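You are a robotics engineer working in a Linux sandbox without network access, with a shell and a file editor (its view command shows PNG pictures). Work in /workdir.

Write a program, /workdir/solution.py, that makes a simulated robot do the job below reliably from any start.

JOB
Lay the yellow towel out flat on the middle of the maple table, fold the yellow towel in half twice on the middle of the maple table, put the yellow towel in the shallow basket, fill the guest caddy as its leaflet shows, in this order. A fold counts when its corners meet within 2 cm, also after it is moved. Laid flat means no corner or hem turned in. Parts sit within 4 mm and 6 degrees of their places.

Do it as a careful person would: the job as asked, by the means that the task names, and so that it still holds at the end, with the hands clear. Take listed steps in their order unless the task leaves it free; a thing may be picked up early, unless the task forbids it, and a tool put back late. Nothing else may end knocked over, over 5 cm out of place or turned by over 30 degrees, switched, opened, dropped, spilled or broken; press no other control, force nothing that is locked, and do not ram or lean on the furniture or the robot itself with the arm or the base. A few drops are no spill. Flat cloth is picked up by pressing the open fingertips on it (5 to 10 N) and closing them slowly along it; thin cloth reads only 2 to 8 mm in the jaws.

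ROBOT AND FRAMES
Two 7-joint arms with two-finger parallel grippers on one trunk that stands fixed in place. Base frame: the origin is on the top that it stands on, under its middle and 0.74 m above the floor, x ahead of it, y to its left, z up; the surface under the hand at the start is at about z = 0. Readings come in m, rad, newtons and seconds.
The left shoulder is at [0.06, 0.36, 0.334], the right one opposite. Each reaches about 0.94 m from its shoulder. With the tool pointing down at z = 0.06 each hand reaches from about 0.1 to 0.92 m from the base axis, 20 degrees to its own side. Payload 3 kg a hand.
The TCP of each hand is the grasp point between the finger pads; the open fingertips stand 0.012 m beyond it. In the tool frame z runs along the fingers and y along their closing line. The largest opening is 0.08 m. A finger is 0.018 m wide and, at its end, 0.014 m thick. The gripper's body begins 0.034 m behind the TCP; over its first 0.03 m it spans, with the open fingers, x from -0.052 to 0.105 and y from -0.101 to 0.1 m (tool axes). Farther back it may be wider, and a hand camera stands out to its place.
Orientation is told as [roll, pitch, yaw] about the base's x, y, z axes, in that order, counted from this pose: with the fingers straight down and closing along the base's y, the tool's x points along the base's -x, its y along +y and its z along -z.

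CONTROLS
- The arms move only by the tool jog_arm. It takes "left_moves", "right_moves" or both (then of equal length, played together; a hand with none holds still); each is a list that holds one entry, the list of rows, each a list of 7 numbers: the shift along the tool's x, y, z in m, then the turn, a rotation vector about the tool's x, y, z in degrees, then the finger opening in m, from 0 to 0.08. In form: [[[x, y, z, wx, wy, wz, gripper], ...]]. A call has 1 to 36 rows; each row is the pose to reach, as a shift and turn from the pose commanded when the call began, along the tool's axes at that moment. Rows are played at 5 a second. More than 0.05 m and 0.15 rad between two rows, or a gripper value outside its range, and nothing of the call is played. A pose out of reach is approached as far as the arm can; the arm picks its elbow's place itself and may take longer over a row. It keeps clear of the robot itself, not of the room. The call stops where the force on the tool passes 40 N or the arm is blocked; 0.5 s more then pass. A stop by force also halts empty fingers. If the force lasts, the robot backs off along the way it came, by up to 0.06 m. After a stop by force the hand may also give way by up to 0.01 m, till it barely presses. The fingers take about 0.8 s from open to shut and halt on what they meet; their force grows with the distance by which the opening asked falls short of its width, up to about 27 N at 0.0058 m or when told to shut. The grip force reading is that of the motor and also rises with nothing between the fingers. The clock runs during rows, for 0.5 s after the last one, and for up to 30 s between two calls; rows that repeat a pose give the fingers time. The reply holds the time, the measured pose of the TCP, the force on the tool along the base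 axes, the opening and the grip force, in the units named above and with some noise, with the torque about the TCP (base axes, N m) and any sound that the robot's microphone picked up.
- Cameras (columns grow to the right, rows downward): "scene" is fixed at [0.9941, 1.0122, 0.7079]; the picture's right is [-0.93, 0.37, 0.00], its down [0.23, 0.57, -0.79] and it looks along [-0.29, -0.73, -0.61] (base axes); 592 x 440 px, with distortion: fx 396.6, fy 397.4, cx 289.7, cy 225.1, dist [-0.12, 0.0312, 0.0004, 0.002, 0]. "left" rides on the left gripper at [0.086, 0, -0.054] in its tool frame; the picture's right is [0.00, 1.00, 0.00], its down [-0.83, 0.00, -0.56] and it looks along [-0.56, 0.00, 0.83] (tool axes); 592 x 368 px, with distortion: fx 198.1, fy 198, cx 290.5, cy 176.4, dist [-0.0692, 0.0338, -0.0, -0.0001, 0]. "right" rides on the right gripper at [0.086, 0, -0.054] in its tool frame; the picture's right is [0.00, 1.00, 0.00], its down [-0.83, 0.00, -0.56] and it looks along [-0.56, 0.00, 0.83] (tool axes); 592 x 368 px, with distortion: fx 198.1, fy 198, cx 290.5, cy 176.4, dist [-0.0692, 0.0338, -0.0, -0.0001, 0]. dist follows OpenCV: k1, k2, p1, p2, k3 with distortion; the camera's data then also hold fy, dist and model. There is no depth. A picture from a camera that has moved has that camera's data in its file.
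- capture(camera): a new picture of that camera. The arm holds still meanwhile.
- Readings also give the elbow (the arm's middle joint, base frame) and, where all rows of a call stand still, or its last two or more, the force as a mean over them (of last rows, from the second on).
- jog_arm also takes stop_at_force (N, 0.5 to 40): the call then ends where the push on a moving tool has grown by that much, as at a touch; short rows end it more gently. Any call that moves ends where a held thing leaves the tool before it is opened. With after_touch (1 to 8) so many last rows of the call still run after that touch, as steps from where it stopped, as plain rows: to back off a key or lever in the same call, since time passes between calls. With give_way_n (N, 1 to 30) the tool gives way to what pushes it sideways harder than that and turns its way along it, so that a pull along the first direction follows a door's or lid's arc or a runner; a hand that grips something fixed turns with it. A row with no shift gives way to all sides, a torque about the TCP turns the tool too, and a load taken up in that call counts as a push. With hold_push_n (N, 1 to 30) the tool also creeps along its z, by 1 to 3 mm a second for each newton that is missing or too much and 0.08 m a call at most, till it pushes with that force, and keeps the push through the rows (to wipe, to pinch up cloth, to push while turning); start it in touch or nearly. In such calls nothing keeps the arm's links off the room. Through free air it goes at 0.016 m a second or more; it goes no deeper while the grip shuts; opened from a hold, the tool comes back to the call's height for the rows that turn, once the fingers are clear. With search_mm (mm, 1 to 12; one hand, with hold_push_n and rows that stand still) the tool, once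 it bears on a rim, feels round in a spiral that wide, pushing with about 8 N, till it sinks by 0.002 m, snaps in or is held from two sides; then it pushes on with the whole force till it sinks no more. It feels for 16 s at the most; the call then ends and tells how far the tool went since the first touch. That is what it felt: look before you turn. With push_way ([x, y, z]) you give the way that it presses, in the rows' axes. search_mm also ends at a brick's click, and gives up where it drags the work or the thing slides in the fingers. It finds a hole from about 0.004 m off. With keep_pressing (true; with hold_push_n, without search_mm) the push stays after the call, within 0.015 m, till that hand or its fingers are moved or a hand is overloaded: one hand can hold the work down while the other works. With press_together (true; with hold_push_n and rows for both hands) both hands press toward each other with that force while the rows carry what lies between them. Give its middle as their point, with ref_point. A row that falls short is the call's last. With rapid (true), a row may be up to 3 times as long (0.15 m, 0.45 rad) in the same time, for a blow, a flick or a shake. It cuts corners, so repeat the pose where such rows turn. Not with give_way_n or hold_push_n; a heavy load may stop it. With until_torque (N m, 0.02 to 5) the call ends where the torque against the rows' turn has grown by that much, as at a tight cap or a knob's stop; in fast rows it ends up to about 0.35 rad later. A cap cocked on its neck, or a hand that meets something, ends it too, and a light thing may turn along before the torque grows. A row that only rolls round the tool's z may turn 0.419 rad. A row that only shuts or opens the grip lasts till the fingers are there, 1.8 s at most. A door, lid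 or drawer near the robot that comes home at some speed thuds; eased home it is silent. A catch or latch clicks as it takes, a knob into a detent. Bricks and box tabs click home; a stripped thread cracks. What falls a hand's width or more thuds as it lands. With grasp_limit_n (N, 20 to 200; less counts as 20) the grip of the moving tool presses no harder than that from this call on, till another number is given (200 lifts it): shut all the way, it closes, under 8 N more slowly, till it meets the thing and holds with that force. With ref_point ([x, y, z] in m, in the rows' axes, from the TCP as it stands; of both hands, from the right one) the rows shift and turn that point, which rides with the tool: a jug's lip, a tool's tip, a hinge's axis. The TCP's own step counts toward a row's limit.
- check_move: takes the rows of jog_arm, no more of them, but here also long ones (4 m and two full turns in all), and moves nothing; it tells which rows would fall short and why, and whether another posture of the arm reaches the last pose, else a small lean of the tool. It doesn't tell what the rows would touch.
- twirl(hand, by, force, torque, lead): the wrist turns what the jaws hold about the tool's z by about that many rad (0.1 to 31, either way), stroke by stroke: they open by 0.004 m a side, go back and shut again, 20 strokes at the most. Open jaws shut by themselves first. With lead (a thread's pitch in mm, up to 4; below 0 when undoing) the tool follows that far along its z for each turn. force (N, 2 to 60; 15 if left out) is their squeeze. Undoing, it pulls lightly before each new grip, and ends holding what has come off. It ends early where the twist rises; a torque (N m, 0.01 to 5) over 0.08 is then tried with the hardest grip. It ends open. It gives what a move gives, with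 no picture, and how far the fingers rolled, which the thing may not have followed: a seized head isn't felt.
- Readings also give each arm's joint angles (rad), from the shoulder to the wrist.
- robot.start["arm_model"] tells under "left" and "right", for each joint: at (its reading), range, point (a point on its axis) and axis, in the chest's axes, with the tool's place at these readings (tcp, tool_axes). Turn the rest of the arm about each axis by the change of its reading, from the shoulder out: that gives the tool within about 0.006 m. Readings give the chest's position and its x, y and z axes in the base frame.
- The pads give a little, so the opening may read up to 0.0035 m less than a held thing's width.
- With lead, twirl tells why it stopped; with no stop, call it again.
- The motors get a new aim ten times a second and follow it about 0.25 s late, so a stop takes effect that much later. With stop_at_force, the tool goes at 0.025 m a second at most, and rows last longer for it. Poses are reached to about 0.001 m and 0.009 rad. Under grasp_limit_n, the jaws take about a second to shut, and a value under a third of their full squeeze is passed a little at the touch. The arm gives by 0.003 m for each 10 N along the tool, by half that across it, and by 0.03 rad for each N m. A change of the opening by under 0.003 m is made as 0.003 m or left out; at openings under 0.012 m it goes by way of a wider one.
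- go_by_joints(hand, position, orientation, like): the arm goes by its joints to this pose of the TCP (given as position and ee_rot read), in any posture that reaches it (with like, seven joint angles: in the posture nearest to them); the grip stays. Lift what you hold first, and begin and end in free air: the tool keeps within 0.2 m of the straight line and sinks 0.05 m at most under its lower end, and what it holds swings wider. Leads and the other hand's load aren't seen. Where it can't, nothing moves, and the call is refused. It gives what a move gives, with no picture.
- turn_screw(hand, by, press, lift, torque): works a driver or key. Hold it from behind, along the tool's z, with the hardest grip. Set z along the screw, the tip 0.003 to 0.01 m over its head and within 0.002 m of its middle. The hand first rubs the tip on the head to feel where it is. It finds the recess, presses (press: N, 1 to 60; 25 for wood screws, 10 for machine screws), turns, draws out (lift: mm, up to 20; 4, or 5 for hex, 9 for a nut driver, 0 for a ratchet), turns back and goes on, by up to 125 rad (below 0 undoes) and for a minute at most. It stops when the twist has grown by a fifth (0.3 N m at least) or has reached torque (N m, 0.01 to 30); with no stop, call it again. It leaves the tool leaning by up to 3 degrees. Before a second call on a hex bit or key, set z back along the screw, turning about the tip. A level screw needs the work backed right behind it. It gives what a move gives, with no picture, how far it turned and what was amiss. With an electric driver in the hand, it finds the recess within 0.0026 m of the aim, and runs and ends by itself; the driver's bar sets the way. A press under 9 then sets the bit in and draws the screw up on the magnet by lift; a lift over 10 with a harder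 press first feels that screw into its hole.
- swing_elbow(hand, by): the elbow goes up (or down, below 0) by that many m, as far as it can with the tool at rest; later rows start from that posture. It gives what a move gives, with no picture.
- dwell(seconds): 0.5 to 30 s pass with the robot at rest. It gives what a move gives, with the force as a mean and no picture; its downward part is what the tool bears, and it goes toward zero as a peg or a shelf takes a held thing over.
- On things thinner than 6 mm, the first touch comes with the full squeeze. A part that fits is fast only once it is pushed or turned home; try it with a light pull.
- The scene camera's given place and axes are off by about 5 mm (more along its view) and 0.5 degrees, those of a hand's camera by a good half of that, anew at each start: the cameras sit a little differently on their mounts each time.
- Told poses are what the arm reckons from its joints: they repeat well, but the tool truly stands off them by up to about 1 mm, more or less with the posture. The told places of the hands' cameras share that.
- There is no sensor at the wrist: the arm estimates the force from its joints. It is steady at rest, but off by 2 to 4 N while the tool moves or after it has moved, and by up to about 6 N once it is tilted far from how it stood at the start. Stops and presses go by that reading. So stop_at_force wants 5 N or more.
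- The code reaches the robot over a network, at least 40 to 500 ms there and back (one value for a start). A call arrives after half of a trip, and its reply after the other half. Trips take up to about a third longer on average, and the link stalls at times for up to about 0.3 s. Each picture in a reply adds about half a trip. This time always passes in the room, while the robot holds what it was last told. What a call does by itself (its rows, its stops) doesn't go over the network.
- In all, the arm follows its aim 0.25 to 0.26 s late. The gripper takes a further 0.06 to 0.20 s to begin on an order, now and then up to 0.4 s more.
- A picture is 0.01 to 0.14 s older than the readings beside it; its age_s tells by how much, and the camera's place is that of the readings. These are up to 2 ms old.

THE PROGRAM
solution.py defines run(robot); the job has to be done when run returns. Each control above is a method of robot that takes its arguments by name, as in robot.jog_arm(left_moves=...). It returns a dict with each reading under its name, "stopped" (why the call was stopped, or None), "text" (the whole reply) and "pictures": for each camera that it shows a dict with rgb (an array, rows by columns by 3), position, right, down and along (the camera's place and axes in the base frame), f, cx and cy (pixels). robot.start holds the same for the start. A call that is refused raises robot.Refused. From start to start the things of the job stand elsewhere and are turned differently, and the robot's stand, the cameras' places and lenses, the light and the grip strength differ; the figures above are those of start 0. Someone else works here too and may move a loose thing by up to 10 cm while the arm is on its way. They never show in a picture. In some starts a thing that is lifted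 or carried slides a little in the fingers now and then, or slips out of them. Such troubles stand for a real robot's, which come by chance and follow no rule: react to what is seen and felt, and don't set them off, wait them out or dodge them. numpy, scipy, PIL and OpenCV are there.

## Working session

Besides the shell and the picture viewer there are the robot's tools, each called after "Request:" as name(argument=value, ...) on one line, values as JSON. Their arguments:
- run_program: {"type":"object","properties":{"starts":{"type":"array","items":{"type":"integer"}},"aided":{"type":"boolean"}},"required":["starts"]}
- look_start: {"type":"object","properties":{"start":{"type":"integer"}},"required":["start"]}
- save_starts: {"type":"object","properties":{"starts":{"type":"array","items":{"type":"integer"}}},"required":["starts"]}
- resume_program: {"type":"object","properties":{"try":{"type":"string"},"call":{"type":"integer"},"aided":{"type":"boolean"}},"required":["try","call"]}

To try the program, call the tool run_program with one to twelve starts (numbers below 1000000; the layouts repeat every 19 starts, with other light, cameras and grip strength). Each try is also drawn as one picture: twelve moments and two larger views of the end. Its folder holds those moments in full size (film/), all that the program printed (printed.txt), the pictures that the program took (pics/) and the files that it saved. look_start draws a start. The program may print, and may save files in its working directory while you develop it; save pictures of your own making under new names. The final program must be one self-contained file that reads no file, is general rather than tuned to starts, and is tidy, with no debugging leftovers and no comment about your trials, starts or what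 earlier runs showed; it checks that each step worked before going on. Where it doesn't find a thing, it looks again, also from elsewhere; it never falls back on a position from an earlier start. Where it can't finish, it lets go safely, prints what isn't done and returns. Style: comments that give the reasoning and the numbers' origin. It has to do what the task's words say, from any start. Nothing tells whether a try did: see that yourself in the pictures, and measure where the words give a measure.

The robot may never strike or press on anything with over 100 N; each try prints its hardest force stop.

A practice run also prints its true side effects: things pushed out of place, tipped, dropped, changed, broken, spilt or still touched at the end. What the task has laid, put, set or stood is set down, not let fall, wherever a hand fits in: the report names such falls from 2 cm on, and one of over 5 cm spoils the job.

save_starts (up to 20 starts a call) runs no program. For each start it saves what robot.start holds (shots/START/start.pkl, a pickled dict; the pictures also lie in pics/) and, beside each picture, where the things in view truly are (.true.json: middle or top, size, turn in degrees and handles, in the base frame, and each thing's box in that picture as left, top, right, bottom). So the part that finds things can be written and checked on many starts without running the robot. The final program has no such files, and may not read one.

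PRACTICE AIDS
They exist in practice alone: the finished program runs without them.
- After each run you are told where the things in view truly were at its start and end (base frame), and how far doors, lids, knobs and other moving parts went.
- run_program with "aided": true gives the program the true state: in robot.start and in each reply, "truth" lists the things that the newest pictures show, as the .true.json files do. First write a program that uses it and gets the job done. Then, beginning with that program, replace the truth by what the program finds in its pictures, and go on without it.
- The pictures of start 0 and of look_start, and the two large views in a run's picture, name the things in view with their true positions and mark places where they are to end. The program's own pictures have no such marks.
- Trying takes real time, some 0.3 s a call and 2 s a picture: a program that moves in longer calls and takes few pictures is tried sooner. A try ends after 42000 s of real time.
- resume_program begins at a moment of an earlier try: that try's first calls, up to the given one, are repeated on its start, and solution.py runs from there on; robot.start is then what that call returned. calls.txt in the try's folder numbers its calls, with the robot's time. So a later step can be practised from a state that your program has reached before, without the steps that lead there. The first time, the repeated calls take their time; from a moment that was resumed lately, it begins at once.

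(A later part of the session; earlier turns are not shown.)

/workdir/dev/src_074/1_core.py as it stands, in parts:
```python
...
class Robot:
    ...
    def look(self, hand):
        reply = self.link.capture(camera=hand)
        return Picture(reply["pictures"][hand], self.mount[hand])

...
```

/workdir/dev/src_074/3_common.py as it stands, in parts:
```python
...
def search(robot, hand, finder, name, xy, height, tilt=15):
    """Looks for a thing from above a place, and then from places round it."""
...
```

```bash
cd /workdir && for s in 1104 1107 1108; do echo "== $s"; grep -v "merit" runs/074_start$s/log.txt | cut -c1-150 | head -90; done
```

```text
== 1104
room 0.2688 0.738 (array([0.495, 0.616]), 17.0) (array([ 0.448, -0.075]), 89.0) (array([ 0.627, -0.135]), -100.0) [0.207,0.794] [0.479,1.01]
basket now (array([0.495, 0.62 ]), 17.0) (array([0.221, 0.609]), -90.0) 24
slide grip 0.0111 [-2.1,0.0,3.9]
basket now (array([0.22 , 0.603]), np.float64(-89.0)) (array([0.221, 0.609]), -90.0) 54.3
towel plan [0.581,0.296] 0.296 0.155
look t=58/59 a0.28 200x166@547,285,79 f35 [[521,218,3],[447,337,4],[510,342,41],[593,185,3]] 0.29 
 pinched m1 [528.0,362.6,20.0,4.1,-63.0]
 hangs 0.4814
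trailed t=87/157 a1.38 1345x128@640,885,79 f58 [[532,209,3],[593,567,32],[561,482,243],[634,333,27]] 0.3 
 pinched m1 [529.1,249.0,15.8,7.0,95.0]
 taut 0.3714 0.4577 0.4814 0.0041 0.0065
look t=120/252 a0.58 431x181@616,284,88 f92 [[691,45,16],[505,402,4],[734,502,27],[517,203,3]] 0.59 
 hem -6.634 [0.689,0.048] [0.509,0.398] True True
 pinched m1 [541.0,373.6,16.6,6.5,26.9] [671.0,91.5,17.7,6.1,27.3]
 taut 0.2704 0.3081 0.39 0.0027 0.0036
look t=159/341 a0.86 411x236@590,291,90 f17 [[675,91,17],[671,474,38],[481,504,3],[474,92,3]] 0.87 
 hem -8.332 [0.476,0.091] [0.482,0.496] True True
 pinched m1 [495.1,458.5,16.6,4.6,-1.4] [490.6,131.5,15.4,4.4,-0.5]
SHORT stopped in row 3 (left hand): the held thing left the tool; the commanded pose is now the measured one [0.494,0.46,0.07,0.495,0.458,0.117] [0.49
Trouble: stopped in row 3 (left hand): the held thing left the tool; the commanded pose is now the measured one. 
look t=185/390 a0.84 412x234@587,284,89 f18 [[665,88,17],[664,469,39],[470,483,3],[467,80,3]] 0.85 
 hem -8.212 [0.47,0.081] [0.474,0.476] True True
 pinched m2 [496.3,432.8,16.5,3.9,-1.2] [486.6,130.6,16.5,7.0,-0.2]
 taut 0.2624 0.295 0.39 0.0037 0.0061
look t=223/482 a0.92 397x269@574,297,89 f32 [[696,93,3],[694,508,3],[484,471,3],[439,107,3]] 0.93 
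 hem -7.677 [0.695,0.093] [0.694,0.498] True True
 pinched m1 [684.0,459.6,16.5,3.7,-0.0] [688.8,136.4,16.4,4.4,0.1]
 taut 0.2833 0.3216 0.39 0.0036 0.0043
look t=259/559 a0.79 397x229@548,298,92 f16 [[478,114,9],[470,491,10],[633,511,10],[660,98,3]] 0.8 
 pinched m1 [469.5,131.6,18.9,3.1,-136.1]
 hangs 0.4595
trailed t=286/632 a1.32 1420x112@621,868,79 f90 [[561,500,248],[668,319,3],[501,165,11],[584,554,3]] 0.36 
 pinched m1 [521.7,207.0,16.8,7.1,58.7]
 taut 0.3495 0.4432 0.4595 0.0027 0.0066
look t=309/693 a0.58 438x168@615,292,93 f87 [[701,541,3],[516,189,4],[655,54,19],[502,390,3]] 0.59 
 hem -3.884 [0.697,0.095] [0.699,0.532] True True
 pinched m1 [679.1,492.6,20.5,7.5,-0.2] [677.3,113.7,21.1,11.9,-0.3]
 taut 0.3 0.3884 0.39 0.0073 0.0092
look t=344/792 a0.58 448x162@622,292,92 f88 [[696,538,3],[529,185,4],[671,50,3],[472,389,3]] 0.6 
 pinched m1 [516.6,380.4,16.3,0.0,-190.1]
Trouble: a pinch came up empty. 
look t=366/839 a0.58 442x165@620,293,92 f87 [[681,542,3],[525,187,4],[670,50,3],[471,392,3]] 0.6 
 pinched m2 [574.4,178.8,17.9,4.4,61.7]
 hangs 0.3861
look t=396/925 a0.38 395x105@576,378,98 f39 [[635,184,3],[590,505,43],[495,570,3],[578,225,18]] 0.39 
 pinched m1 [618.0,213.0,20.8,4.9,-47.3]
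Trouble: the towel does not hang from the hand. 
look t=430/1013 a0.27 173x170@570,78,51 f55 [[713,106,3],[527,8,20],[546,96,3],[555,200,4]] 0.24 
 pinched m1 [575.6,154.5,18.2,6.5,-74.9]
 hangs 0.3687
look t=464/1103 a0.39 398x117@547,330,80 f41 [[570,431,3],[498,115,3],[520,145,26],[595,534,5]] 0.39 
 pinched m1 [507.6,151.1,16.1,7.0,-98.9]
 hangs 0.4361
trailed t=495/1191 a1.46 1280x155@625,837,83 f107 [[616,304,3],[553,530,200],[558,492,201],[586,201,4]] 0.29 
 pinched m1 [543.9,232.0,18.6,7.8,39.6]
 taut 0.3261 0.3992 0.4361 0.0063 0.0068
look t=526/1276 a0.48 397x147@611,268,93 f66 [[481,161,3],[683,514,15],[660,478,27],[718,86,3]] 0.49 
 hem -5.915 [0.716,0.087] [0.689,0.505] True True
 pinched m1 [675.1,457.9,19.5,8.5,3.9] [694.8,116.2,16.6,4.3,4.1]
 taut 0.3 0.3463 0.39 0.007 0.0043
look t=560/1360 a0.57 397x190@589,291,93 f92 [[440,207,3],[705,519,10],[677,484,27],[684,83,3]] 0.58 
 hem -6.053 [0.685,0.085] [0.712,0.507] True True
 pinched m1 [683.1,468.2,20.7,8.8,-3.7] [681.0,125.7,16.8,4.3,-3.7]
 taut 0.3 0.3419 0.39 0.0085 0.0043
look t=587/1418 a0.58 361x243@627,300,57 f146 [[427,216,3],[669,506,3],[682,471,25],[673,89,3]] 0.59 
 pinched m1 [470.8,223.5,16.1,6.1,-168.7]
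 hangs 0.52
trailed t=620/1482 a1.49 1276x141@671,869,80 f57 [[565,534,288],[601,442,3],[545,234,10],[535,534,60]] 0.27 
 pinched m1 [564.0,271.4,17.1,6.5,58.5]
 taut 0.41 0.4822 0.52 0.0032 0.0061
look t=652/1547 a0.58 452x183@609,290,90 f93 [[668,552,21],[527,212,3],[690,46,24],[488,378,3]] 0.59 
 hem -6.05 [0.691,0.038] [0.492,0.373] True True
 pinched m1 [526.8,351.2,16.2,0.0,30.4] [678.3,82.5,18.2,4.3,30.8]
Trouble: a pinch came up empty. 
look t=678/1594 a0.58 439x179@613,292,92 f86 [[672,545,21],[526,211,3],[696,49,15],[486,377,3]] 0.6 
 hem -6.48 [0.696,0.055] [0.49,0.373] True True
 pinched m2 [532.9,347.8,16.8,6.8,32.5] [678.8,113.5,20.3,7.0,33.3]
 taut 0.2354 0.2711 0.39 0.0061 0.0043
look t=712/1667 a0.72 405x207@562,293,91 f30 [[486,509,3],[489,129,3],[621,100,11],[605,426,20]] 0.73 
 hem -7.407 [0.676,0.105] [0.649,0.494] True True
 pinched m1 [644.5,457.5,22.6,9.0,3.8] [657.7,136.1,18.6,7.3,3.9]
 taut 0.2828 0.3382 0.39 0.0066 0.0061
look t=746/1736 a0.74 403x212@592,300,86 f26 [[531,523,3],[471,113,3],[642,97,30],[643,450,27]] 0.75 
 pinched m1 [502.1,137.7,16.3,6.0,-142.4]
 hangs 0.52
trailed t=780/1794 a1.90 1257x191@657,872,81 f95 [[588,449,7],[567,529,307],[627,554,59],[529,238,5]] 0.35 
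 pinched m1 [550.4,273.4,16.1,6.1,60.8]
 taut 0.41 0.4541 0.52 0.0031 0.0036
look t=810/1849 a0.57 416x170@598,291,90 f77 [[479,207,6],[692,540,3],[472,398,3],[685,56,25]] 0.58 
 hem -6.184 [0.685,0.049] [0.475,0.391] True True
== 1107
room 0.3225 0.738 (array([0.477, 0.577]), 4.0) (array([ 0.444, -0.026]), 94.0) (array([0.633, 0.046]), -102.0) [0.19,0.775] [0.398,0.999]
basket now (array([0.478, 0.579]), 4.0) (array([0.231, 0.602]), -90.0) 28
slide grip 0.0112 [-0.9,-0.3,0.9]
basket now (array([0.228, 0.61 ]), np.float64(90.0)) (array([0.231, 0.602]), -90.0) 56
caddy now (array([0.633, 0.047]), -102.0) (array([ 0.633, -0.061]), -102.0)
Trouble: a finger landed on the caddy. 
caddy now (array([ 0.637, -0.03 ]), -101.0) (array([ 0.637, -0.03 ]), -101.0)
towel plan [0.581,0.32] 0.3448 0.155
look t=89/83 a0.30 205x170@541,337,79 f35 [[521,268,3],[447,387,4],[510,392,42],[593,235,3]] 0.29 
 pinched m1 [520.7,418.1,18.9,5.6,-63.1]
 hangs 0.4798
trailed t=122/191 a1.50 1206x153@619,823,80 f51 [[477,230,14],[584,605,35],[561,514,265],[565,288,15]] 0.3 
 pinched m1 [511.1,265.7,21.5,8.0,39.8]
 taut 0.3698 0.4463 0.4798 0.0032 0.0064
look t=152/271 a0.47 487x138@610,315,89 f105 [[672,72,5],[501,430,3],[672,552,21],[525,202,7]] 0.46 
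 hem -6.052 [0.662,0.064] [0.499,0.43] True True
 pinched m1 [526.4,401.1,15.7,6.4,23.5] [660.9,109.5,18.2,4.0,24.0]
 taut 0.2824 0.3219 0.39 0.006 0.0036
look t=191/378 a0.81 419x218@594,308,93 f13 [[658,125,9],[658,507,9],[483,512,7],[514,98,7]] 0.78 
 hem -8.081 [0.507,0.096] [0.475,0.511] True True
 pinched m1 [495.3,472.3,15.8,5.2,4.2] [517.6,138.8,17.3,6.8,4.4]
 taut 0.294 0.3223 0.39 0.0048 0.0044
look t=228/467 a1.01 410x281@590,321,90 f19 [[720,116,3],[721,532,3],[451,522,5],[469,149,3]] 0.98 
 hem -7.623 [0.719,0.115] [0.719,0.527] True True
 pinched m1 [707.6,489.8,16.0,7.2,-0.6] [697.8,149.4,18.1,5.2,30.3]
SHORT stopped in row 3 (right hand): the held thing left the tool; the commanded pose is now the measured one [0.707,0.492,0.082,0.708,0.49,0.116] [0.
Trouble: stopped in row 3 (right hand): the held thing left the tool; the commanded pose is now the measured one. 
look t=257/520 a0.98 415x274@601,336,90 f28 [[742,157,3],[699,523,3],[470,542,5],[478,128,3]] 0.95 
 hem -7.789 [0.476,0.125] [0.463,0.541] True True
 pinched m2 [481.4,500.0,15.9,4.4,1.6] [488.1,173.7,16.8,7.2,2.0]
 taut 0.2858 0.323 0.39 0.0044 0.0064
look t=299/621 a1.00 409x279@586,320,90 f20 [[715,118,3],[716,531,6],[448,518,5],[463,149,3]] 0.98 
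 hem -7.431 [0.715,0.119] [0.715,0.529] True True
 pinched m1 [704.0,488.9,15.8,7.6,-0.3] [690.6,152.6,18.1,5.2,30.1]
SHORT stopped in row 3 (right hand): the held thing left the tool; the commanded pose is now the measured one [0.702,0.49,0.082,0.704,0.489,0.116] [0.
Trouble: stopped in row 3 (right hand): the held thing left the tool; the commanded pose is now the measured one. 
look t=327/668 a0.98 416x272@597,333,89 f25 [[734,153,3],[718,520,3],[472,542,5],[471,128,3]] 0.93 
 hem -7.759 [0.467,0.126] [0.464,0.539] True True
 pinched m2 [482.7,498.4,15.8,5.6,0.5] [479.6,169.8,16.5,6.4,0.8]
SHORT stopped in row 3 (left hand): the held thing left the tool; the commanded pose is now the measured one [0.482,0.5,0.072,0.483,0.498,0.116] [0.47
Trouble: stopped in row 3 (left hand): the held thing left the tool; the commanded pose is now the measured one. 
look t=354/711 a0.99 418x270@590,326,90 f22 [[725,143,3],[728,538,8],[457,524,6],[464,120,3]] 0.96 
 hem -8.246 [0.461,0.117] [0.454,0.524] True True
 pinched m3 [479.5,470.3,16.3,4.8,0.5] [478.1,174.6,16.8,4.8,1.3]
 taut 0.2554 0.2883 0.39 0.0048 0.0044
look t=390/790 a0.97 403x277@575,321,87 f18 [[696,118,3],[705,528,8],[436,506,4],[432,139,3]] 0.95 
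look t=395/794 a0.98 405x277@575,321,88 f19 [[696,118,3],[705,528,8],[436,506,4],[432,139,3]] 0.95 
look t=401/799 a0.98 405x278@582,326,87 f19 [[696,118,3],[705,528,8],[436,506,4],[432,139,3]] 0.95 
check 1 [-3.1,5.8] 18.81 [0.579,0.324] 87.53 ledge False
Trouble: the towel is not flat. 
look t=406/805 a0.98 405x278@575,321,88 f18 [[696,118,3],[705,528,8],[436,506,4],[432,139,3]] 0.95 
look t=412/811 a0.98 405x278@582,326,87 f19 [[696,118,3],[705,528,8],[436,506,4],[432,139,3]] 0.95 
check 1 [-3.0,5.9] 18.48 [0.579,0.324] 87.64 ledge False
Trouble: the towel is not flat. 
look t=419/818 a0.98 405x278@575,322,88 f18 [[696,118,3],[705,528,8],[436,506,4],[432,139,3]] 0.95 
look t=424/823 a0.98 404x278@582,326,87 f19 [[696,118,3],[705,528,8],[436,506,4],[432,139,3]] 0.95 
check 1 [-3.3,6.0] 18.56 [0.579,0.324] 87.5 ledge False
Trouble: the towel is not flat. 
Trouble: the towel is not flat. 
END t=424/824  [[696,118,3],[705,528,8],[436,506,4],[432,139,3]] 0.95 
calibrated right [0.64,-0.029] -101.6 0.9714 [-1.2,-0.6,-4.2,-9.8,2.4,3.4]
body wash grip 120 120 0 [8.0,8.0]
  measured 0.7708 [0.201,-0.246,0.631]
TIPPED body wash [0.547,-0.004] t=472
  T dropped t=472 [18.5,45.4,-130.0] [0.566, 0.041, 0.015] [-0.005, 0.035] 90
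fallen 0.17 0.46 0.43 0.07 (array([0.566, 0.041]), 94.0)
  lying 0.4821 (array([0.568, 0.039]), 95.0)
  T lying t=513 [1.0,-0.2,-155.3] [0.566, 0.041, 0.015] [-0.005, 0.035] 90
  lay clear (0.008, 0, 0, 0) (array([0.491, 0.204]), np.float64(142.5913547763408))
  down [-0.1,-0.2,7.4] [0.4,0.5,1.6]
  down [0.2,-0.1,11.2] [1.6,0.8,1.9]
  lying 0.1884 (array([0.493, 0.208]), 135.0)
  T lying t=541 [-0.9,2.2,-151.0] [0.49, 0.206, 0.019] [0.0, 0.039] 90
Trouble: the body wash does not lie where it should. 
  T trouble t=541 [-0.9,2.2,-151.0] [0.49, 0.206, 0.019] [0.0, 0.039] 90
fallen 0.00 0.00 0.21 0.00 (array([0.494, 0.208]), 135.0)
  lying 0.1804 (array([0.492, 0.206]), 142.0)
  T lying t=585 [-4.5,-1.7,-150.2] [0.49, 0.206, 0.019] [0.0, 0.039] 90
Trouble: the body wash does not lie where it should. 
  T trouble t=585 [-4.5,-1.7,-150.2] [0.49, 0.206, 0.019] [0.0, 0.039] 90
fallen 0.00 0.00 0.22 0.00 (array([0.493, 0.208]), 135.0)
  lying 0.1974 (array([0.491, 0.206]), 144.0)
  T lying t=632 [-3.3,-2.5,-151.4] [0.49, 0.206, 0.019] [0.0, 0.039] 90
Trouble: the body wash does not lie where it should. 
  T trouble t=632 [-3.3,-2.5,-151.4] [0.49, 0.206, 0.019] [0.0, 0.039] 90
fallen 0.00 0.00 0.21 0.00 (array([0.493, 0.208]), 135.0)
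  lying 0.1904 (array([0.493, 0.208]), 138.0)
  T lying t=677 [-3.1,-1.9,-151.8] [0.49, 0.206, 0.019] [0.0, 0.039] 90
Trouble: the body wash does not lie where it should. 
  T trouble t=677 [-3.1,-1.9,-151.8] [0.49, 0.206, 0.019] [0.0, 0.039] 90
== 1108
room 0.07472 0.738 (array([0.528, 0.389]), 17.0) (array([ 0.443, -0.266]), 89.0) (array([ 0.637, -0.312]), -95.0) [0.191,0.584] [0.415,0.784]
basket now (array([0.53, 0.39]), 17.0) (array([0.281, 0.415]), -90.0) 19.7
slide grip 0.0113 [-0.9,-1.5,-1.6]
basket now (array([0.278, 0.421]), np.float64(90.0)) (array([0.281, 0.415]), -90.0) 42.1
towel plan [0.581,0.106] 0.1056 -0.03441
look t=45/46 a0.28 205x159@547,82,74 f32 [[521,18,3],[447,137,4],[510,142,41],[593,-15,3]] 0.29 
 pinched m1 [520.2,165.4,21.5,7.3,-61.7]
 hangs 0.4858
trailed t=73/155 a1.54 1271x147@628,655,78 f54 [[545,18,3],[502,353,35],[561,300,284],[605,137,3]] 0.33 
 pinched m1 [525.3,57.8,18.6,6.4,116.5]
 taut 0.3758 0.4416 0.4858 0.0033 0.0053
look t=98/236 a0.52 369x212@655,101,117 f143 [[654,-149,9],[479,213,7],[688,334,3],[606,-55,3]] 0.54 
 hem -5.757 [0.637,-0.145] [0.481,0.211] True True
 pinched m1 [513.5,182.2,16.3,8.3,23.5] [638.0,-109.9,20.4,7.9,24.1]
 taut 0.2794 0.3191 0.39 0.0038 0.0067
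look t=131/315 a0.55 369x185@618,107,96 f78 [[688,-74,9],[667,297,9],[504,283,3],[641,-98,7]] 0.56 
 pinched m1 [655.1,-56.6,18.6,2.7,-103.6]
 hangs 0.52
trailed t=157/377 a1.38 1258x153@603,650,79 f112 [[572,319,282],[540,244,3],[517,26,3],[472,259,85]] 0.23 
 pinched m1 [553.6,58.4,18.9,6.8,32.1]
 taut 0.41 0.5027 0.52 0.0027 0.0061
look t=184/453 a0.53 451x158@623,80,90 f84 [[683,320,4],[524,-40,3],[662,-182,23],[494,179,3]] 0.55 
 hem -5.856 [0.666,-0.182] [0.496,0.176] True True
 pinched m1 [528.5,149.3,16.6,7.7,25.3] [660.2,-133.4,20.6,8.0,25.4]
 taut 0.2717 0.3083 0.39 0.0068 0.0072
look t=216/538 a0.69 373x221@592,111,91 f61 [[480,300,3],[564,-101,3],[685,-94,14],[654,283,9]] 0.71 
 hem -7.963 [0.567,-0.097] [0.477,0.291] True True
 pinched m1 [496.6,259.5,16.9,4.4,13.3] [564.8,-55.2,16.7,8.2,13.3]
 taut 0.2835 0.3227 0.39 0.0043 0.0071
look t=254/626 a0.69 399x196@597,101,90 f23 [[667,305,10],[660,-92,10],[559,-107,3],[542,300,3]] 0.7 
 pinched m1 [674.8,-60.6,18.8,8.4,-34.4]
 hangs 0.5029
trailed t=283/694 a1.64 1226x173@621,672,81 f103 [[527,216,3],[568,315,257],[583,413,48],[590,47,3]] 0.31 
 pinched m1 [601.0,83.1,19.6,7.9,59.9]
 taut 0.3929 0.4588 0.5029 0.0048 0
Trouble: the towel slid out of the fingers. 
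look t=318/799 a0.30 193x196@584,108,63 f55 [[462,100,4],[524,50,67],[618,136,21],[545,148,3]] 0.3 
 pinched m1 [503.2,106.5,18.7,7.3,-169.1]
 hangs 0.4677
trailed t=350/928 a1.10 1263x88@634,638,81 f48 [[571,339,252],[564,156,3],[512,4,3],[630,272,3]] 0.34 
 pinched m1 [529.3,45.7,16.3,7.2,67.3]
 taut 0.3577 0.4672 0.4677 0.0044 0.0035
look t=380/1048 a0.60 443x181@613,93,95 f93 [[685,361,20],[534,14,3],[698,-147,4],[502,174,3]] 0.61 
 pinched m1 [683.1,-96.5,17.4,7.0,-78.4]
 hangs 0.4353
trailed t=410/1137 a0.89 1239x85@628,606,80 f47 [[540,-19,3],[586,223,14],[566,356,203],[568,26,27]] 0.29 
 pinched m1 [552.0,24.5,20.7,6.6,67.5]
 taut 0.3253 0.3885 0.4353 0.0037 0.0038
look t=446/1227 a0.40 424x137@600,109,94 f104 [[614,-128,3],[620,113,3],[639,332,4],[676,-66,27]] 0.42 
 hem -4.709 [0.691,-0.063] [0.65,0.327] True True
 pinched m1 [642.5,286.3,21.8,8.3,6.0] [667.0,-36.3,21.8,9.3,6.1]
 taut 0.2868 0.3283 0.39 0.0078 0.0091
look t=473/1315 a0.34 422x95@632,82,87 f49 [[615,-146,3],[584,93,8],[655,300,3],[678,-86,18]] 0.36 
 pinched m1 [626.0,-105.0,16.6,4.6,-101.6]
 hangs 0.4487
trailed t=500/1371 a1.18 1318x84@618,610,76 f98 [[556,345,213],[595,129,3],[495,-47,3],[576,338,3]] 0.4 
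 pinched m1 [512.5,-5.4,16.5,8.3,61.3]
 taut 0.3387 0.4487 0.4487 0.0037 0.0048
look t=529/1429 a0.57 462x170@599,101,91 f89 [[679,356,14],[541,3,4],[677,-147,26],[473,196,5]] 0.59 
 hem -5.789 [0.68,-0.151] [0.477,0.194] True True
 pinched m1 [509.3,169.4,16.1,7.6,30.5] [666.1,-108.0,19.8,7.9,30.8]
 taut 0.2799 0.3208 0.39 0.0046 0.0041
look t=560/1493 a0.80 406x223@583,110,86 f19 [[492,326,3],[466,-90,3],[677,-95,28],[661,300,10]] 0.82 
 hem -8.3 [0.468,-0.085] [0.494,0.32] True True
 pinched m1 [504.2,281.6,16.3,8.2,-3.9] [483.3,-47.9,16.3,8.0,-3.6]
 taut 0.2906 0.324 0.39 0.007 0.007
look t=596/1560 a0.97 402x273@586,106,90 f19 [[445,307,3],[459,-71,3],[716,-101,5],[716,315,3]] 0.98 
 hem -7.901 [0.715,-0.096] [0.712,0.309] True True
 pinched m1 [701.2,270.2,16.2,8.3,-0.0] [703.0,-57.6,16.6,8.1,0.4]
 taut 0.2879 0.3053 0.39 0.0069 0.0045
look t=631/1629 a0.75 387x213@567,112,91 f42 [[657,318,3],[652,-94,10],[450,-78,12],[482,290,9]] 0.76 
 pinched m1 [471.4,262.2,18.4,8.6,-35.2]
 hangs 0.4617
trailed t=660/1685 a1.35 1287x122@627,641,80 f47 [[580,397,4],[551,-4,10],[562,96,9],[568,312,216]] 0.36 
 pinched m1 [531.0,32.2,19.5,7.5,117.3]
 taut 0.3517 0.3999 0.4617 0.0047 0.0042
look t=694/1747 a0.73 408x233@598,109,106 f77 [[429,274,3],[549,-122,3],[607,-60,3],[692,333,3]] 0.74 
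 hem -8.492 [0.549,-0.117] [0.433,0.271] True True
 pinched m1 [459.0,238.3,16.0,7.6,16.5] [551.7,-76.2,16.3,8.3,16.7]
 taut 0.2878 0.3206 0.39 0.0065 0.0045
look t=732/1814 a0.96 399x273@587,107,91 f18 [[444,303,3],[458,-70,3],[716,-101,6],[714,315,5]] 0.98 
 hem -7.528 [0.717,-0.092] [0.71,0.312] True True
 pinched m1 [703.2,273.8,16.2,8.4,0.8] [705.5,-54.6,17.4,7.8,1.1]
 taut 0.2878 0.3232 0.39 0.0048 0.0071
look t=775/1882 a0.80 390x233@559,105,89 f25 [[649,318,3],[666,-95,9],[468,-86,10],[461,296,16]] 0.81 
 pinched m1 [641.8,-63.6,16.1,7.1,-51.9]
SHORT stopped in row 3 (left hand): the held thing left the tool; the commanded pose is now the measured one [0.64,-0.062,0.077,0.642,-0.064,0.146] [1
Trouble: stopped in row 3 (left hand): the held thing left the tool; the commanded pose is now the measured one. 
look t=800/1906 a0.80 396x230@556,102,91 f8 [[661,307,3],[678,-98,10],[479,-97,15],[470,300,14]] 0.81 
 hem -7.653 [0.451,-0.1] [0.435,0.297] True True
```

```bash
cd /workdir && cat > dev/t38.py <<'EOF'
import glob,re,sys,numpy as np
rows=[]
for f in sorted(glob.glob('/workdir/runs/0[67]*/log.txt')):
    if int(f.split('/')[3][:3])<int(sys.argv[1]): continue
    L=[l for l in open(f) if 'merit' not in l]; prev=None; hem=None; taut=None; bad=False
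    for l in L:
        if l.startswith('look'):
            m=re.search(r'a([\d.]+) (\d+)x(\d+)@(-?\d+),(-?\d+),(\d+) f(\d+)',l)
            if not m: continue
            cur=[float(x) for x in m.groups()]
            if hem is not None and prev and taut and not bad:
                rows.append((f.split('/')[3][:3]+'_'+f.split('/')[3][9:],prev,hem,taut,cur))
            prev=cur; hem=None; taut=None; bad=False
        elif l.startswith(' hem') and 'True True' in l:
            w=l.split(); hem=(np.array(eval(w[2]))+np.array(eval(w[3])))[0]/2
        elif l.startswith(' taut'): taut=float(l.split()[2])
        elif l.startswith('Trouble'): bad=True
for kind,sel in (('final near',lambda r:r[1][0]>.72 and r[2]<r[1][3]/1000),('final far',lambda r:r[1][0]>.72 and r[2]>=r[1][3]/1000),('first',lambda r:r[1][0]<=.72)):
    R=[r for r in rows if sel(r)]
    print('==',kind,len(R),'flat',sum(r[4][0]>.93 and r[4][6]<18 for r in R))
    for r in R: print(r[0],'a%.2f f%d'%(r[1][0],r[1][6]),'hem %.2f span %.3f'%(r[2],r[3]),'-> a%.2f %dx%d@%d f%d'%(r[4][0],r[4][1],r[4][2],r[4][3],r[4][6]))
EOF
python3 dev/t38.py 70 | awk '/^==/{print; k=$0; next} k!~/first/{print}' | head -130
```

```text
== final near 79 flat 60
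070_700 a0.82 f20 hem 0.53 span 0.322 -> a1.00 408x279@590 f9
070_701 a0.88 f29 hem 0.49 span 0.321 -> a1.00 405x279@594 f12
070_702 a0.74 f18 hem 0.52 span 0.295 -> a0.95 402x275@575 f33
070_703 a0.80 f25 hem 0.55 span 0.322 -> a0.98 407x278@595 f31
070_703 a0.83 f11 hem 0.44 span 0.323 -> a0.80 403x229@569 f13
070_704 a0.80 f10 hem 0.52 span 0.303 -> a0.97 400x275@590 f12
070_705 a0.82 f9 hem 0.52 span 0.322 -> a0.98 404x275@588 f11
070_706 a0.86 f16 hem 0.52 span 0.321 -> a1.02 412x281@593 f9
070_707 a0.86 f15 hem 0.50 span 0.320 -> a0.97 403x275@584 f11
070_708 a0.82 f18 hem 0.52 span 0.322 -> a1.01 409x282@592 f12
070_709 a0.84 f17 hem 0.51 span 0.323 -> a0.98 402x276@591 f9
070_710 a0.96 f40 hem 0.50 span 0.321 -> a0.99 403x279@594 f10
070_718 a0.87 f39 hem 0.50 span 0.322 -> a1.00 408x277@584 f9
071_800 a0.79 f16 hem 0.52 span 0.323 -> a0.98 405x275@592 f9
071_801 a0.80 f29 hem 0.51 span 0.321 -> a1.00 407x278@586 f9
071_802 a0.74 f34 hem 0.55 span 0.320 -> a1.01 407x279@592 f10
071_802 a0.94 f17 hem 0.50 span 0.321 -> a1.01 407x280@592 f11
071_803 a0.83 f12 hem 0.53 span 0.322 -> a1.02 411x283@595 f11
071_803 a0.84 f8 hem 0.52 span 0.321 -> a1.02 408x283@596 f12
071_804 a0.82 f17 hem 0.52 span 0.322 -> a0.99 407x277@586 f24
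071_804 a0.81 f15 hem 0.51 span 0.305 -> a0.98 405x275@581 f16
071_805 a0.74 f43 hem 0.54 span 0.322 -> a1.00 409x279@593 f16
071_806 a0.80 f15 hem 0.52 span 0.322 -> a0.99 406x276@588 f8
071_807 a0.80 f33 hem 0.53 span 0.323 -> a1.04 416x285@595 f12
071_808 a0.80 f14 hem 0.52 span 0.322 -> a0.99 407x276@590 f9
071_809 a0.82 f25 hem 0.53 span 0.320 -> a0.99 405x277@588 f8
071_810 a0.83 f16 hem 0.52 span 0.323 -> a0.99 406x277@591 f10
071_811 a0.80 f23 hem 0.53 span 0.322 -> a0.99 406x277@591 f9
072_900 a0.84 f13 hem 0.51 span 0.324 -> a0.98 407x276@582 f31
072_900 a0.74 f41 hem 0.55 span 0.309 -> a0.97 407x274@577 f23
072_900 a0.81 f53 hem 0.49 span 0.322 -> a0.98 403x275@578 f14
072_901 a0.84 f15 hem 0.51 span 0.304 -> a0.97 405x277@585 f29
072_901 a0.81 f11 hem 0.44 span 0.308 -> a0.82 396x238@565 f24
072_901 a0.80 f17 hem 0.52 span 0.323 -> a1.00 407x278@588 f10
072_903 a0.80 f20 hem 0.54 span 0.323 -> a1.02 410x283@599 f12
072_904 a0.76 f24 hem 0.52 span 0.322 -> a0.97 404x273@585 f11
072_905 a0.75 f21 hem 0.53 span 0.289 -> a0.96 402x273@575 f12
072_906 a0.79 f23 hem 0.52 span 0.325 -> a1.00 410x276@588 f10
072_906 a0.81 f16 hem 0.52 span 0.323 -> a1.00 408x278@589 f9
072_907 a0.89 f24 hem 0.51 span 0.323 -> a1.05 417x287@592 f12
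072_908 a0.80 f17 hem 0.53 span 0.320 -> a1.00 408x277@587 f9
072_909 a0.87 f12 hem 0.52 span 0.323 -> a1.04 415x286@595 f12
072_909 a0.87 f16 hem 0.51 span 0.320 -> a1.03 413x285@598 f13
072_910 a0.95 f44 hem 0.50 span 0.303 -> a1.00 408x279@589 f9
072_911 a0.86 f18 hem 0.52 span 0.322 -> a1.02 409x282@596 f11
073_1001 a0.87 f12 hem 0.51 span 0.323 -> a1.03 412x282@591 f10
073_1002 a0.87 f16 hem 0.52 span 0.320 -> a1.02 412x282@594 f11
073_1003 a0.85 f20 hem 0.50 span 0.322 -> a0.98 404x274@588 f9
073_1005 a0.87 f14 hem 0.49 span 0.322 -> a1.02 411x281@583 f10
073_1006 a0.74 f135 hem 0.54 span 0.321 -> a1.00 406x277@590 f12
073_1006 a0.73 f31 hem 0.55 span 0.331 -> a0.94 410x272@562 f35
073_1007 a0.86 f14 hem 0.51 span 0.323 -> a1.00 408x278@591 f9
073_1007 a0.82 f23 hem 0.52 span 0.323 -> a1.00 408x278@590 f9
073_1008 a0.87 f14 hem 0.51 span 0.322 -> a1.00 408x281@589 f11
073_1009 a0.87 f24 hem 0.51 span 0.323 -> a1.02 410x283@590 f14
073_1011 a0.80 f12 hem 0.52 span 0.323 -> a1.00 407x277@591 f8
073_1012 a0.88 f15 hem 0.51 span 0.323 -> a1.03 413x284@594 f19
073_1012 a0.82 f21 hem 0.53 span 0.321 -> a1.03 413x284@596 f12
073_1012 a0.82 f31 hem 0.51 span 0.323 -> a1.03 413x283@594 f10
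073_1013 a0.79 f12 hem 0.52 span 0.298 -> a0.96 406x275@579 f36
073_1013 a0.79 f22 hem 0.52 span 0.324 -> a0.99 407x277@587 f7
073_1018 a0.86 f14 hem 0.51 span 0.321 -> a0.97 403x275@587 f14
074_1102 a0.85 f16 hem 0.48 span 0.324 -> a1.01 409x280@589 f9
074_1103 a0.86 f19 hem 0.48 span 0.320 -> a1.03 411x284@598 f14
074_1104 a0.84 f18 hem 0.47 span 0.295 -> a0.92 397x269@574 f32
074_1104 a0.84 f11 hem 0.48 span 0.319 -> a0.96 403x273@583 f40
074_1105 a0.84 f14 hem 0.49 span 0.322 -> a1.03 412x284@593 f12
074_1106 a0.83 f17 hem 0.49 span 0.322 -> a1.00 407x278@590 f10
074_1107 a0.81 f13 hem 0.49 span 0.322 -> a1.01 410x281@590 f19
074_1107 a0.98 f28 hem 0.47 span 0.323 -> a1.00 409x279@586 f20
074_1107 a0.99 f22 hem 0.46 span 0.288 -> a0.97 403x277@575 f18
074_1108 a0.80 f19 hem 0.48 span 0.324 -> a0.97 402x273@586 f19
074_1108 a0.73 f77 hem 0.49 span 0.321 -> a0.96 399x273@587 f18
074_1108 a0.80 f8 hem 0.44 span 0.319 -> a0.80 394x234@567 f29
074_1109 a0.81 f13 hem 0.49 span 0.304 -> a0.99 405x279@588 f9
074_1111 a0.80 f22 hem 0.49 span 0.321 -> a0.99 407x278@590 f15
074_1113 a0.85 f15 hem 0.48 span 0.324 -> a1.02 411x282@590 f10
074_1117 a0.83 f28 hem 0.48 span 0.322 -> a0.98 403x275@583 f10
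074_1118 a0.88 f20 hem 0.48 span 0.317 -> a1.02 408x284@599 f13
== final far 14 flat 1
070_702 a0.95 f33 hem 0.70 span 0.321 -> a0.78 398x226@555 f18
070_703 a0.98 f31 hem 0.72 span 0.322 -> a0.83 411x232@558 f11
070_703 a0.80 f13 hem 0.67 span 0.322 -> a0.79 401x225@563 f24
072_901 a0.97 f29 hem 0.71 span 0.322 -> a0.80 394x234@556 f15
072_901 a0.82 f24 hem 0.67 span 0.321 -> a0.78 401x224@556 f23
072_901 a0.81 f21 hem 0.74 span 0.324 -> a0.98 407x275@574 f14
073_1006 a0.94 f35 hem 0.69 span 0.322 -> a0.79 403x224@556 f22
073_1009 a0.82 f49 hem 0.73 span 0.342 -> a0.96 408x269@557 f18
073_1009 a0.96 f18 hem 0.68 span 0.323 -> a0.80 400x230@554 f20
073_1009 a0.80 f20 hem 0.65 span 0.324 -> a0.72 395x208@543 f21
073_1013 a0.96 f36 hem 0.71 span 0.324 -> a0.72 387x210@544 f19
074_1104 a0.92 f32 hem 0.69 span 0.322 -> a0.79 397x229@548 f16
074_1108 a0.97 f19 hem 0.71 span 0.305 -> a0.75 387x213@567 f42
074_1108 a0.96 f18 hem 0.71 span 0.323 -> a0.80 390x233@559 f25
== first 118 flat 1
```

```bash
cd /workdir && ls runs/074_start1104/ runs/074_start1104/pics | head -60; grep -n "capture" runs/074_start1104/calls.txt | sed -n 20,50p | cut -c1-120
```

```text
runs/074_start1104/:
calls.txt
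film
film.png
log.txt
pics
printed.txt
solution.py

runs/074_start1104/pics:
000_left.json
000_left.png
000_right.json
000_right.png
000_scene.json
000_scene.png
004_left.json
004_left.png
006_left.json
006_left.png
007_left.json
007_left.png
010_left.json
010_left.png
012_right.json
012_right.png
014_right.json
014_right.png
017_left.json
017_left.png
020_left.json
020_left.png
034_left.json
034_left.png
038_left.json
038_left.png
040_left.json
040_left.png
043_left.json
043_left.png
044_scene.json
044_scene.png
056_right.json
056_right.png
060_right.json
060_right.png
061_scene.json
061_scene.png
078_left.json
078_left.png
079_scene.json
079_scene.png
096_left.json
096_left.png
097_scene.json
097_scene.png
110_left.json
110_left.png
111_scene.json
111_scene.png
76:76 159.3 s capture
87:87 185.1 s capture
88:88 185.3 s capture
103:103 223.0 s capture
104:104 223.2 s capture
118:118 259.2 s capture
119:119 259.4 s capture
130:130 279.5 s capture
133:133 285.8 s capture
134:134 286.0 s capture
146:146 309.3 s capture
147:147 309.5 s capture
160:160 344.0 s capture
161:161 344.2 s capture
171:171 365.8 s capture
172:172 366.0 s capture
183:183 385.6 s capture
189:189 396.4 s capture
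190:190 396.6 s capture
200:200 421.3 s capture
206:206 429.8 s capture
207:207 430.0 s capture
216:216 452.6 s capture
223:223 464.5 s capture
224:224 464.7 s capture
234:234 489.0 s capture
237:237 495.5 s capture
238:238 495.7 s capture
250:250 525.7 s capture
251:251 525.9 s capture
264:264 559.9 s capture
```

```bash
cd /workdir && ls runs/074_start1104/pics | grep "left.png" | head -30 | tr '\n' ' '; python3 - <<'EOF'
import cv2,glob,numpy as np
fs=sorted(glob.glob('/workdir/runs/074_start1104/pics/*_left.png'))
fs=[f for f in fs if int(f.split('/')[-1][:3])>=78][:9]
ims=[cv2.resize(cv2.imread(f)[20:230,140:450],None,fx=1.5,fy=1.5) for f in fs]
for im,f in zip(ims,fs): cv2.putText(im,f.split('/')[-1][:3],(5,20),0,.7,(0,0,255),2)
cv2.imwrite('/workdir/v/sp1104.png',np.vstack([np.hstack(ims[i:i+3]) for i in (0,3,6)]))
EOF
```

```text
000_left.png 004_left.png 006_left.png 007_left.png 010_left.png 017_left.png 020_left.png 034_left.png 038_left.png 040_left.png 043_left.png 078_left.png 096_left.png 110_left.png 129_left.png 146_left.png 176_left.png 191_left.png 204_left.png 223_left.png 241_left.png 259_left.png 288_left.png 303_left.png 317_left.png 346_left.png 357_left.png 372_left.png 386_left.png 414_left.png 
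```

View /workdir/v/sp1104.png

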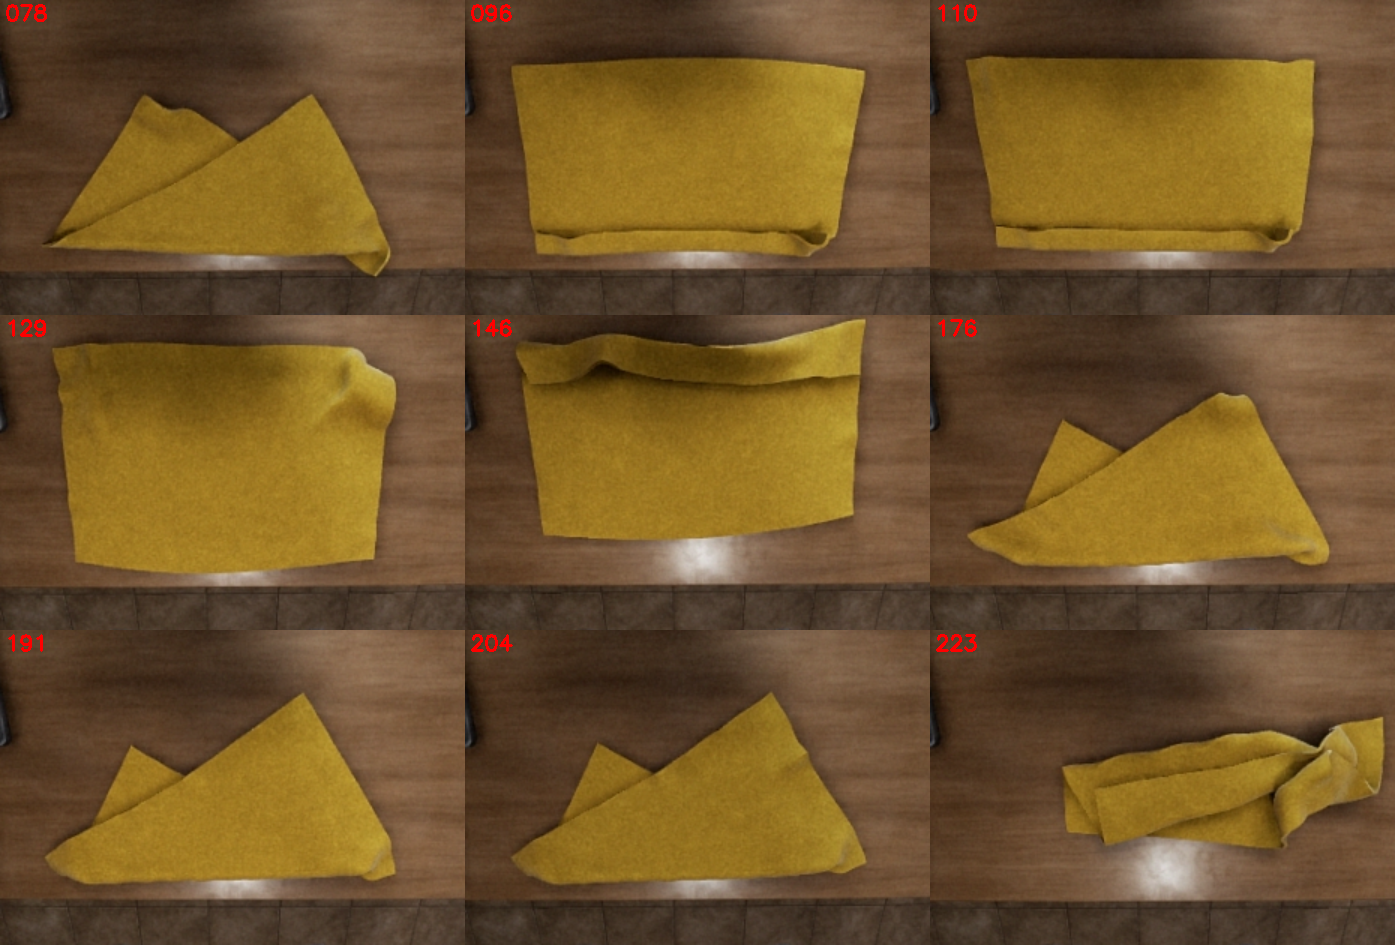

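```bash
cd /workdir && cat > dev/t39.py <<'EOF'
import glob,re,sys,numpy as np
rows=[]
for f in sorted(glob.glob('/workdir/runs/0[67]*/log.txt')):
    if int(f.split('/')[3][:3])<66: continue
    last=None
    for l in open(f):
        m=re.search(r'^look.* a([\d.]+) (\d+)x(\d+)@(-?\d+),(-?\d+),(\d+) f(\d+) (\[\[.*\]\]) ([\d.]+)',l)
        if not m or float(m[1])<.93: continue
        C=np.array(eval(m[8]),float)
        if last is not None and np.abs(C-last).max()<3: continue
        last=C; P=C[:,:2]-C[:,:2].mean(0)
        # best rectangle from any three corners, deviation of the fourth
        best=None
        for k in range(4):
            idx=[i for i in range(4) if i!=k]
            for R in ([[-208,-136],[208,-136],[208,136],[-208,136]],[[-136,-208],[136,-208],[136,208],[-136,208]],[[208,-136],[-208,-136],[-208,136],[208,136]],[[136,-208],[-136,-208],[-136,208],[136,208]]):
                R=np.array(R,float); a=P[idx]-P[idx].mean(0); b=R[idx]-R[idx].mean(0)
                th=np.arctan2((b[:,0]*a[:,1]-b[:,1]*a[:,0]).sum(),(a*b).sum()); M=np.array([[np.cos(th),np.sin(th)],[-np.sin(th),np.cos(th)]])
                Q=(R-R[idx].mean(0))@M+P[idx].mean(0); e=np.linalg.norm(Q-P,axis=1)
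                if best is None or e[idx].sum()<best[0]: best=(e[idx].sum(),e)
        rows.append((int(m[7]),f.split('/')[3][:3]+'_'+f.split('/')[3][9:],best[1].round().astype(int).tolist(),C[:,2].astype(int).tolist(),m[9],m[1]))
for r in sorted(rows):
    if 12<=r[0]<=25: print(*r)
print(len([r for r in rows if r[0]<12]),max(max(r[2]) for r in rows if r[0]<12))
EOF
python3 dev/t39.py
```

```text
12 067_605 [3, 2, 5, 13] [3, 3, 3, 3] 0.98 1.01
12 070_701 [16, 6, 2, 4] [5, 3, 3, 3] 0.99 1.00
12 070_704 [3, 6, 21, 8] [3, 3, 3, 3] 0.97 0.97
12 070_708 [6, 18, 5, 3] [3, 4, 3, 3] 0.98 1.01
12 071_803 [2, 3, 15, 4] [9, 3, 3, 4] 0.98 1.02
12 071_807 [6, 14, 3, 4] [3, 4, 5, 3] 0.99 1.04
12 072_903 [4, 2, 6, 15] [3, 3, 3, 3] 0.98 1.02
12 072_905 [3, 7, 23, 9] [3, 6, 6, 4] 0.97 0.96
12 072_907 [2, 3, 13, 5] [6, 3, 4, 3] 0.98 1.05
12 072_909 [3, 2, 5, 13] [3, 3, 3, 3] 0.99 1.04
12 073_1006 [19, 7, 2, 6] [3, 3, 5, 3] 0.98 1.00
12 073_1012 [3, 3, 18, 6] [3, 9, 5, 6] 0.98 1.03
12 074_1105 [3, 4, 15, 5] [3, 4, 5, 3] 0.98 1.03
13 067_602 [22, 7, 2, 6] [6, 4, 10, 3] 0.97 1.02
13 067_606 [2, 4, 14, 5] [3, 3, 3, 3] 0.98 1.01
13 067_608 [5, 3, 6, 18] [3, 3, 3, 3] 0.98 1.02
13 072_909 [22, 8, 3, 5] [5, 7, 3, 5] 0.99 1.03
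13 074_1118 [3, 5, 16, 7] [3, 3, 3, 3] 0.98 1.02
14 072_900 [22, 7, 3, 6] [3, 3, 3, 3] 0.97 0.98
14 072_901 [20, 10, 6, 4] [3, 3, 6, 15] 0.97 0.98
14 073_1009 [4, 2, 5, 14] [3, 6, 5, 3] 0.98 1.02
14 073_1018 [25, 7, 4, 5] [3, 3, 3, 5] 0.98 0.97
14 074_1103 [4, 3, 6, 17] [3, 3, 3, 3] 0.98 1.03
15 067_611 [5, 6, 28, 8] [3, 3, 3, 3] 0.98 0.99
15 074_1111 [6, 4, 9, 16] [4, 3, 3, 3] 0.96 0.99
16 067_601 [6, 12, 3, 3] [3, 4, 3, 6] 0.99 1.00
16 071_804 [29, 7, 2, 5] [3, 6, 3, 3] 0.97 0.98
16 071_805 [4, 3, 7, 37] [3, 3, 6, 3] 0.98 1.00
17 067_609 [33, 16, 8, 8] [8, 6, 3, 4] 0.95 0.95
17 071_802 [25, 9, 5, 6] [-30, -12, 3, 3] 0.96 0.94
18 073_1009 [21, 10, 2, 8] [18, 3, 3, 18] 0.93 0.96
18 074_1107 [2, 10, 40, 12] [3, 8, 4, 3] 0.95 0.97
18 074_1108 [6, 39, 4, 3] [3, 3, 6, 5] 0.98 0.96
19 073_1012 [4, 2, 5, 40] [5, 3, 3, 3] 0.98 1.03
19 074_1107 [4, 3, 6, 42] [3, 3, 5, 3] 0.98 1.01
19 074_1108 [4, 36, 3, 2] [3, 3, 5, 3] 0.98 0.97
20 074_1107 [7, 2, 9, 42] [3, 6, 5, 3] 0.98 1.00
22 074_1107 [25, 1, 7, 5] [3, 8, 6, 3] 0.96 0.99
23 072_900 [61, 7, 3, 6] [3, 3, 8, 3] 0.97 0.97
24 071_804 [3, 2, 5, 30] [3, 3, 4, 3] 0.98 0.99
25 074_1107 [16, 39, 12, 6] [3, 3, 5, 3] 0.93 0.98
49 26
```

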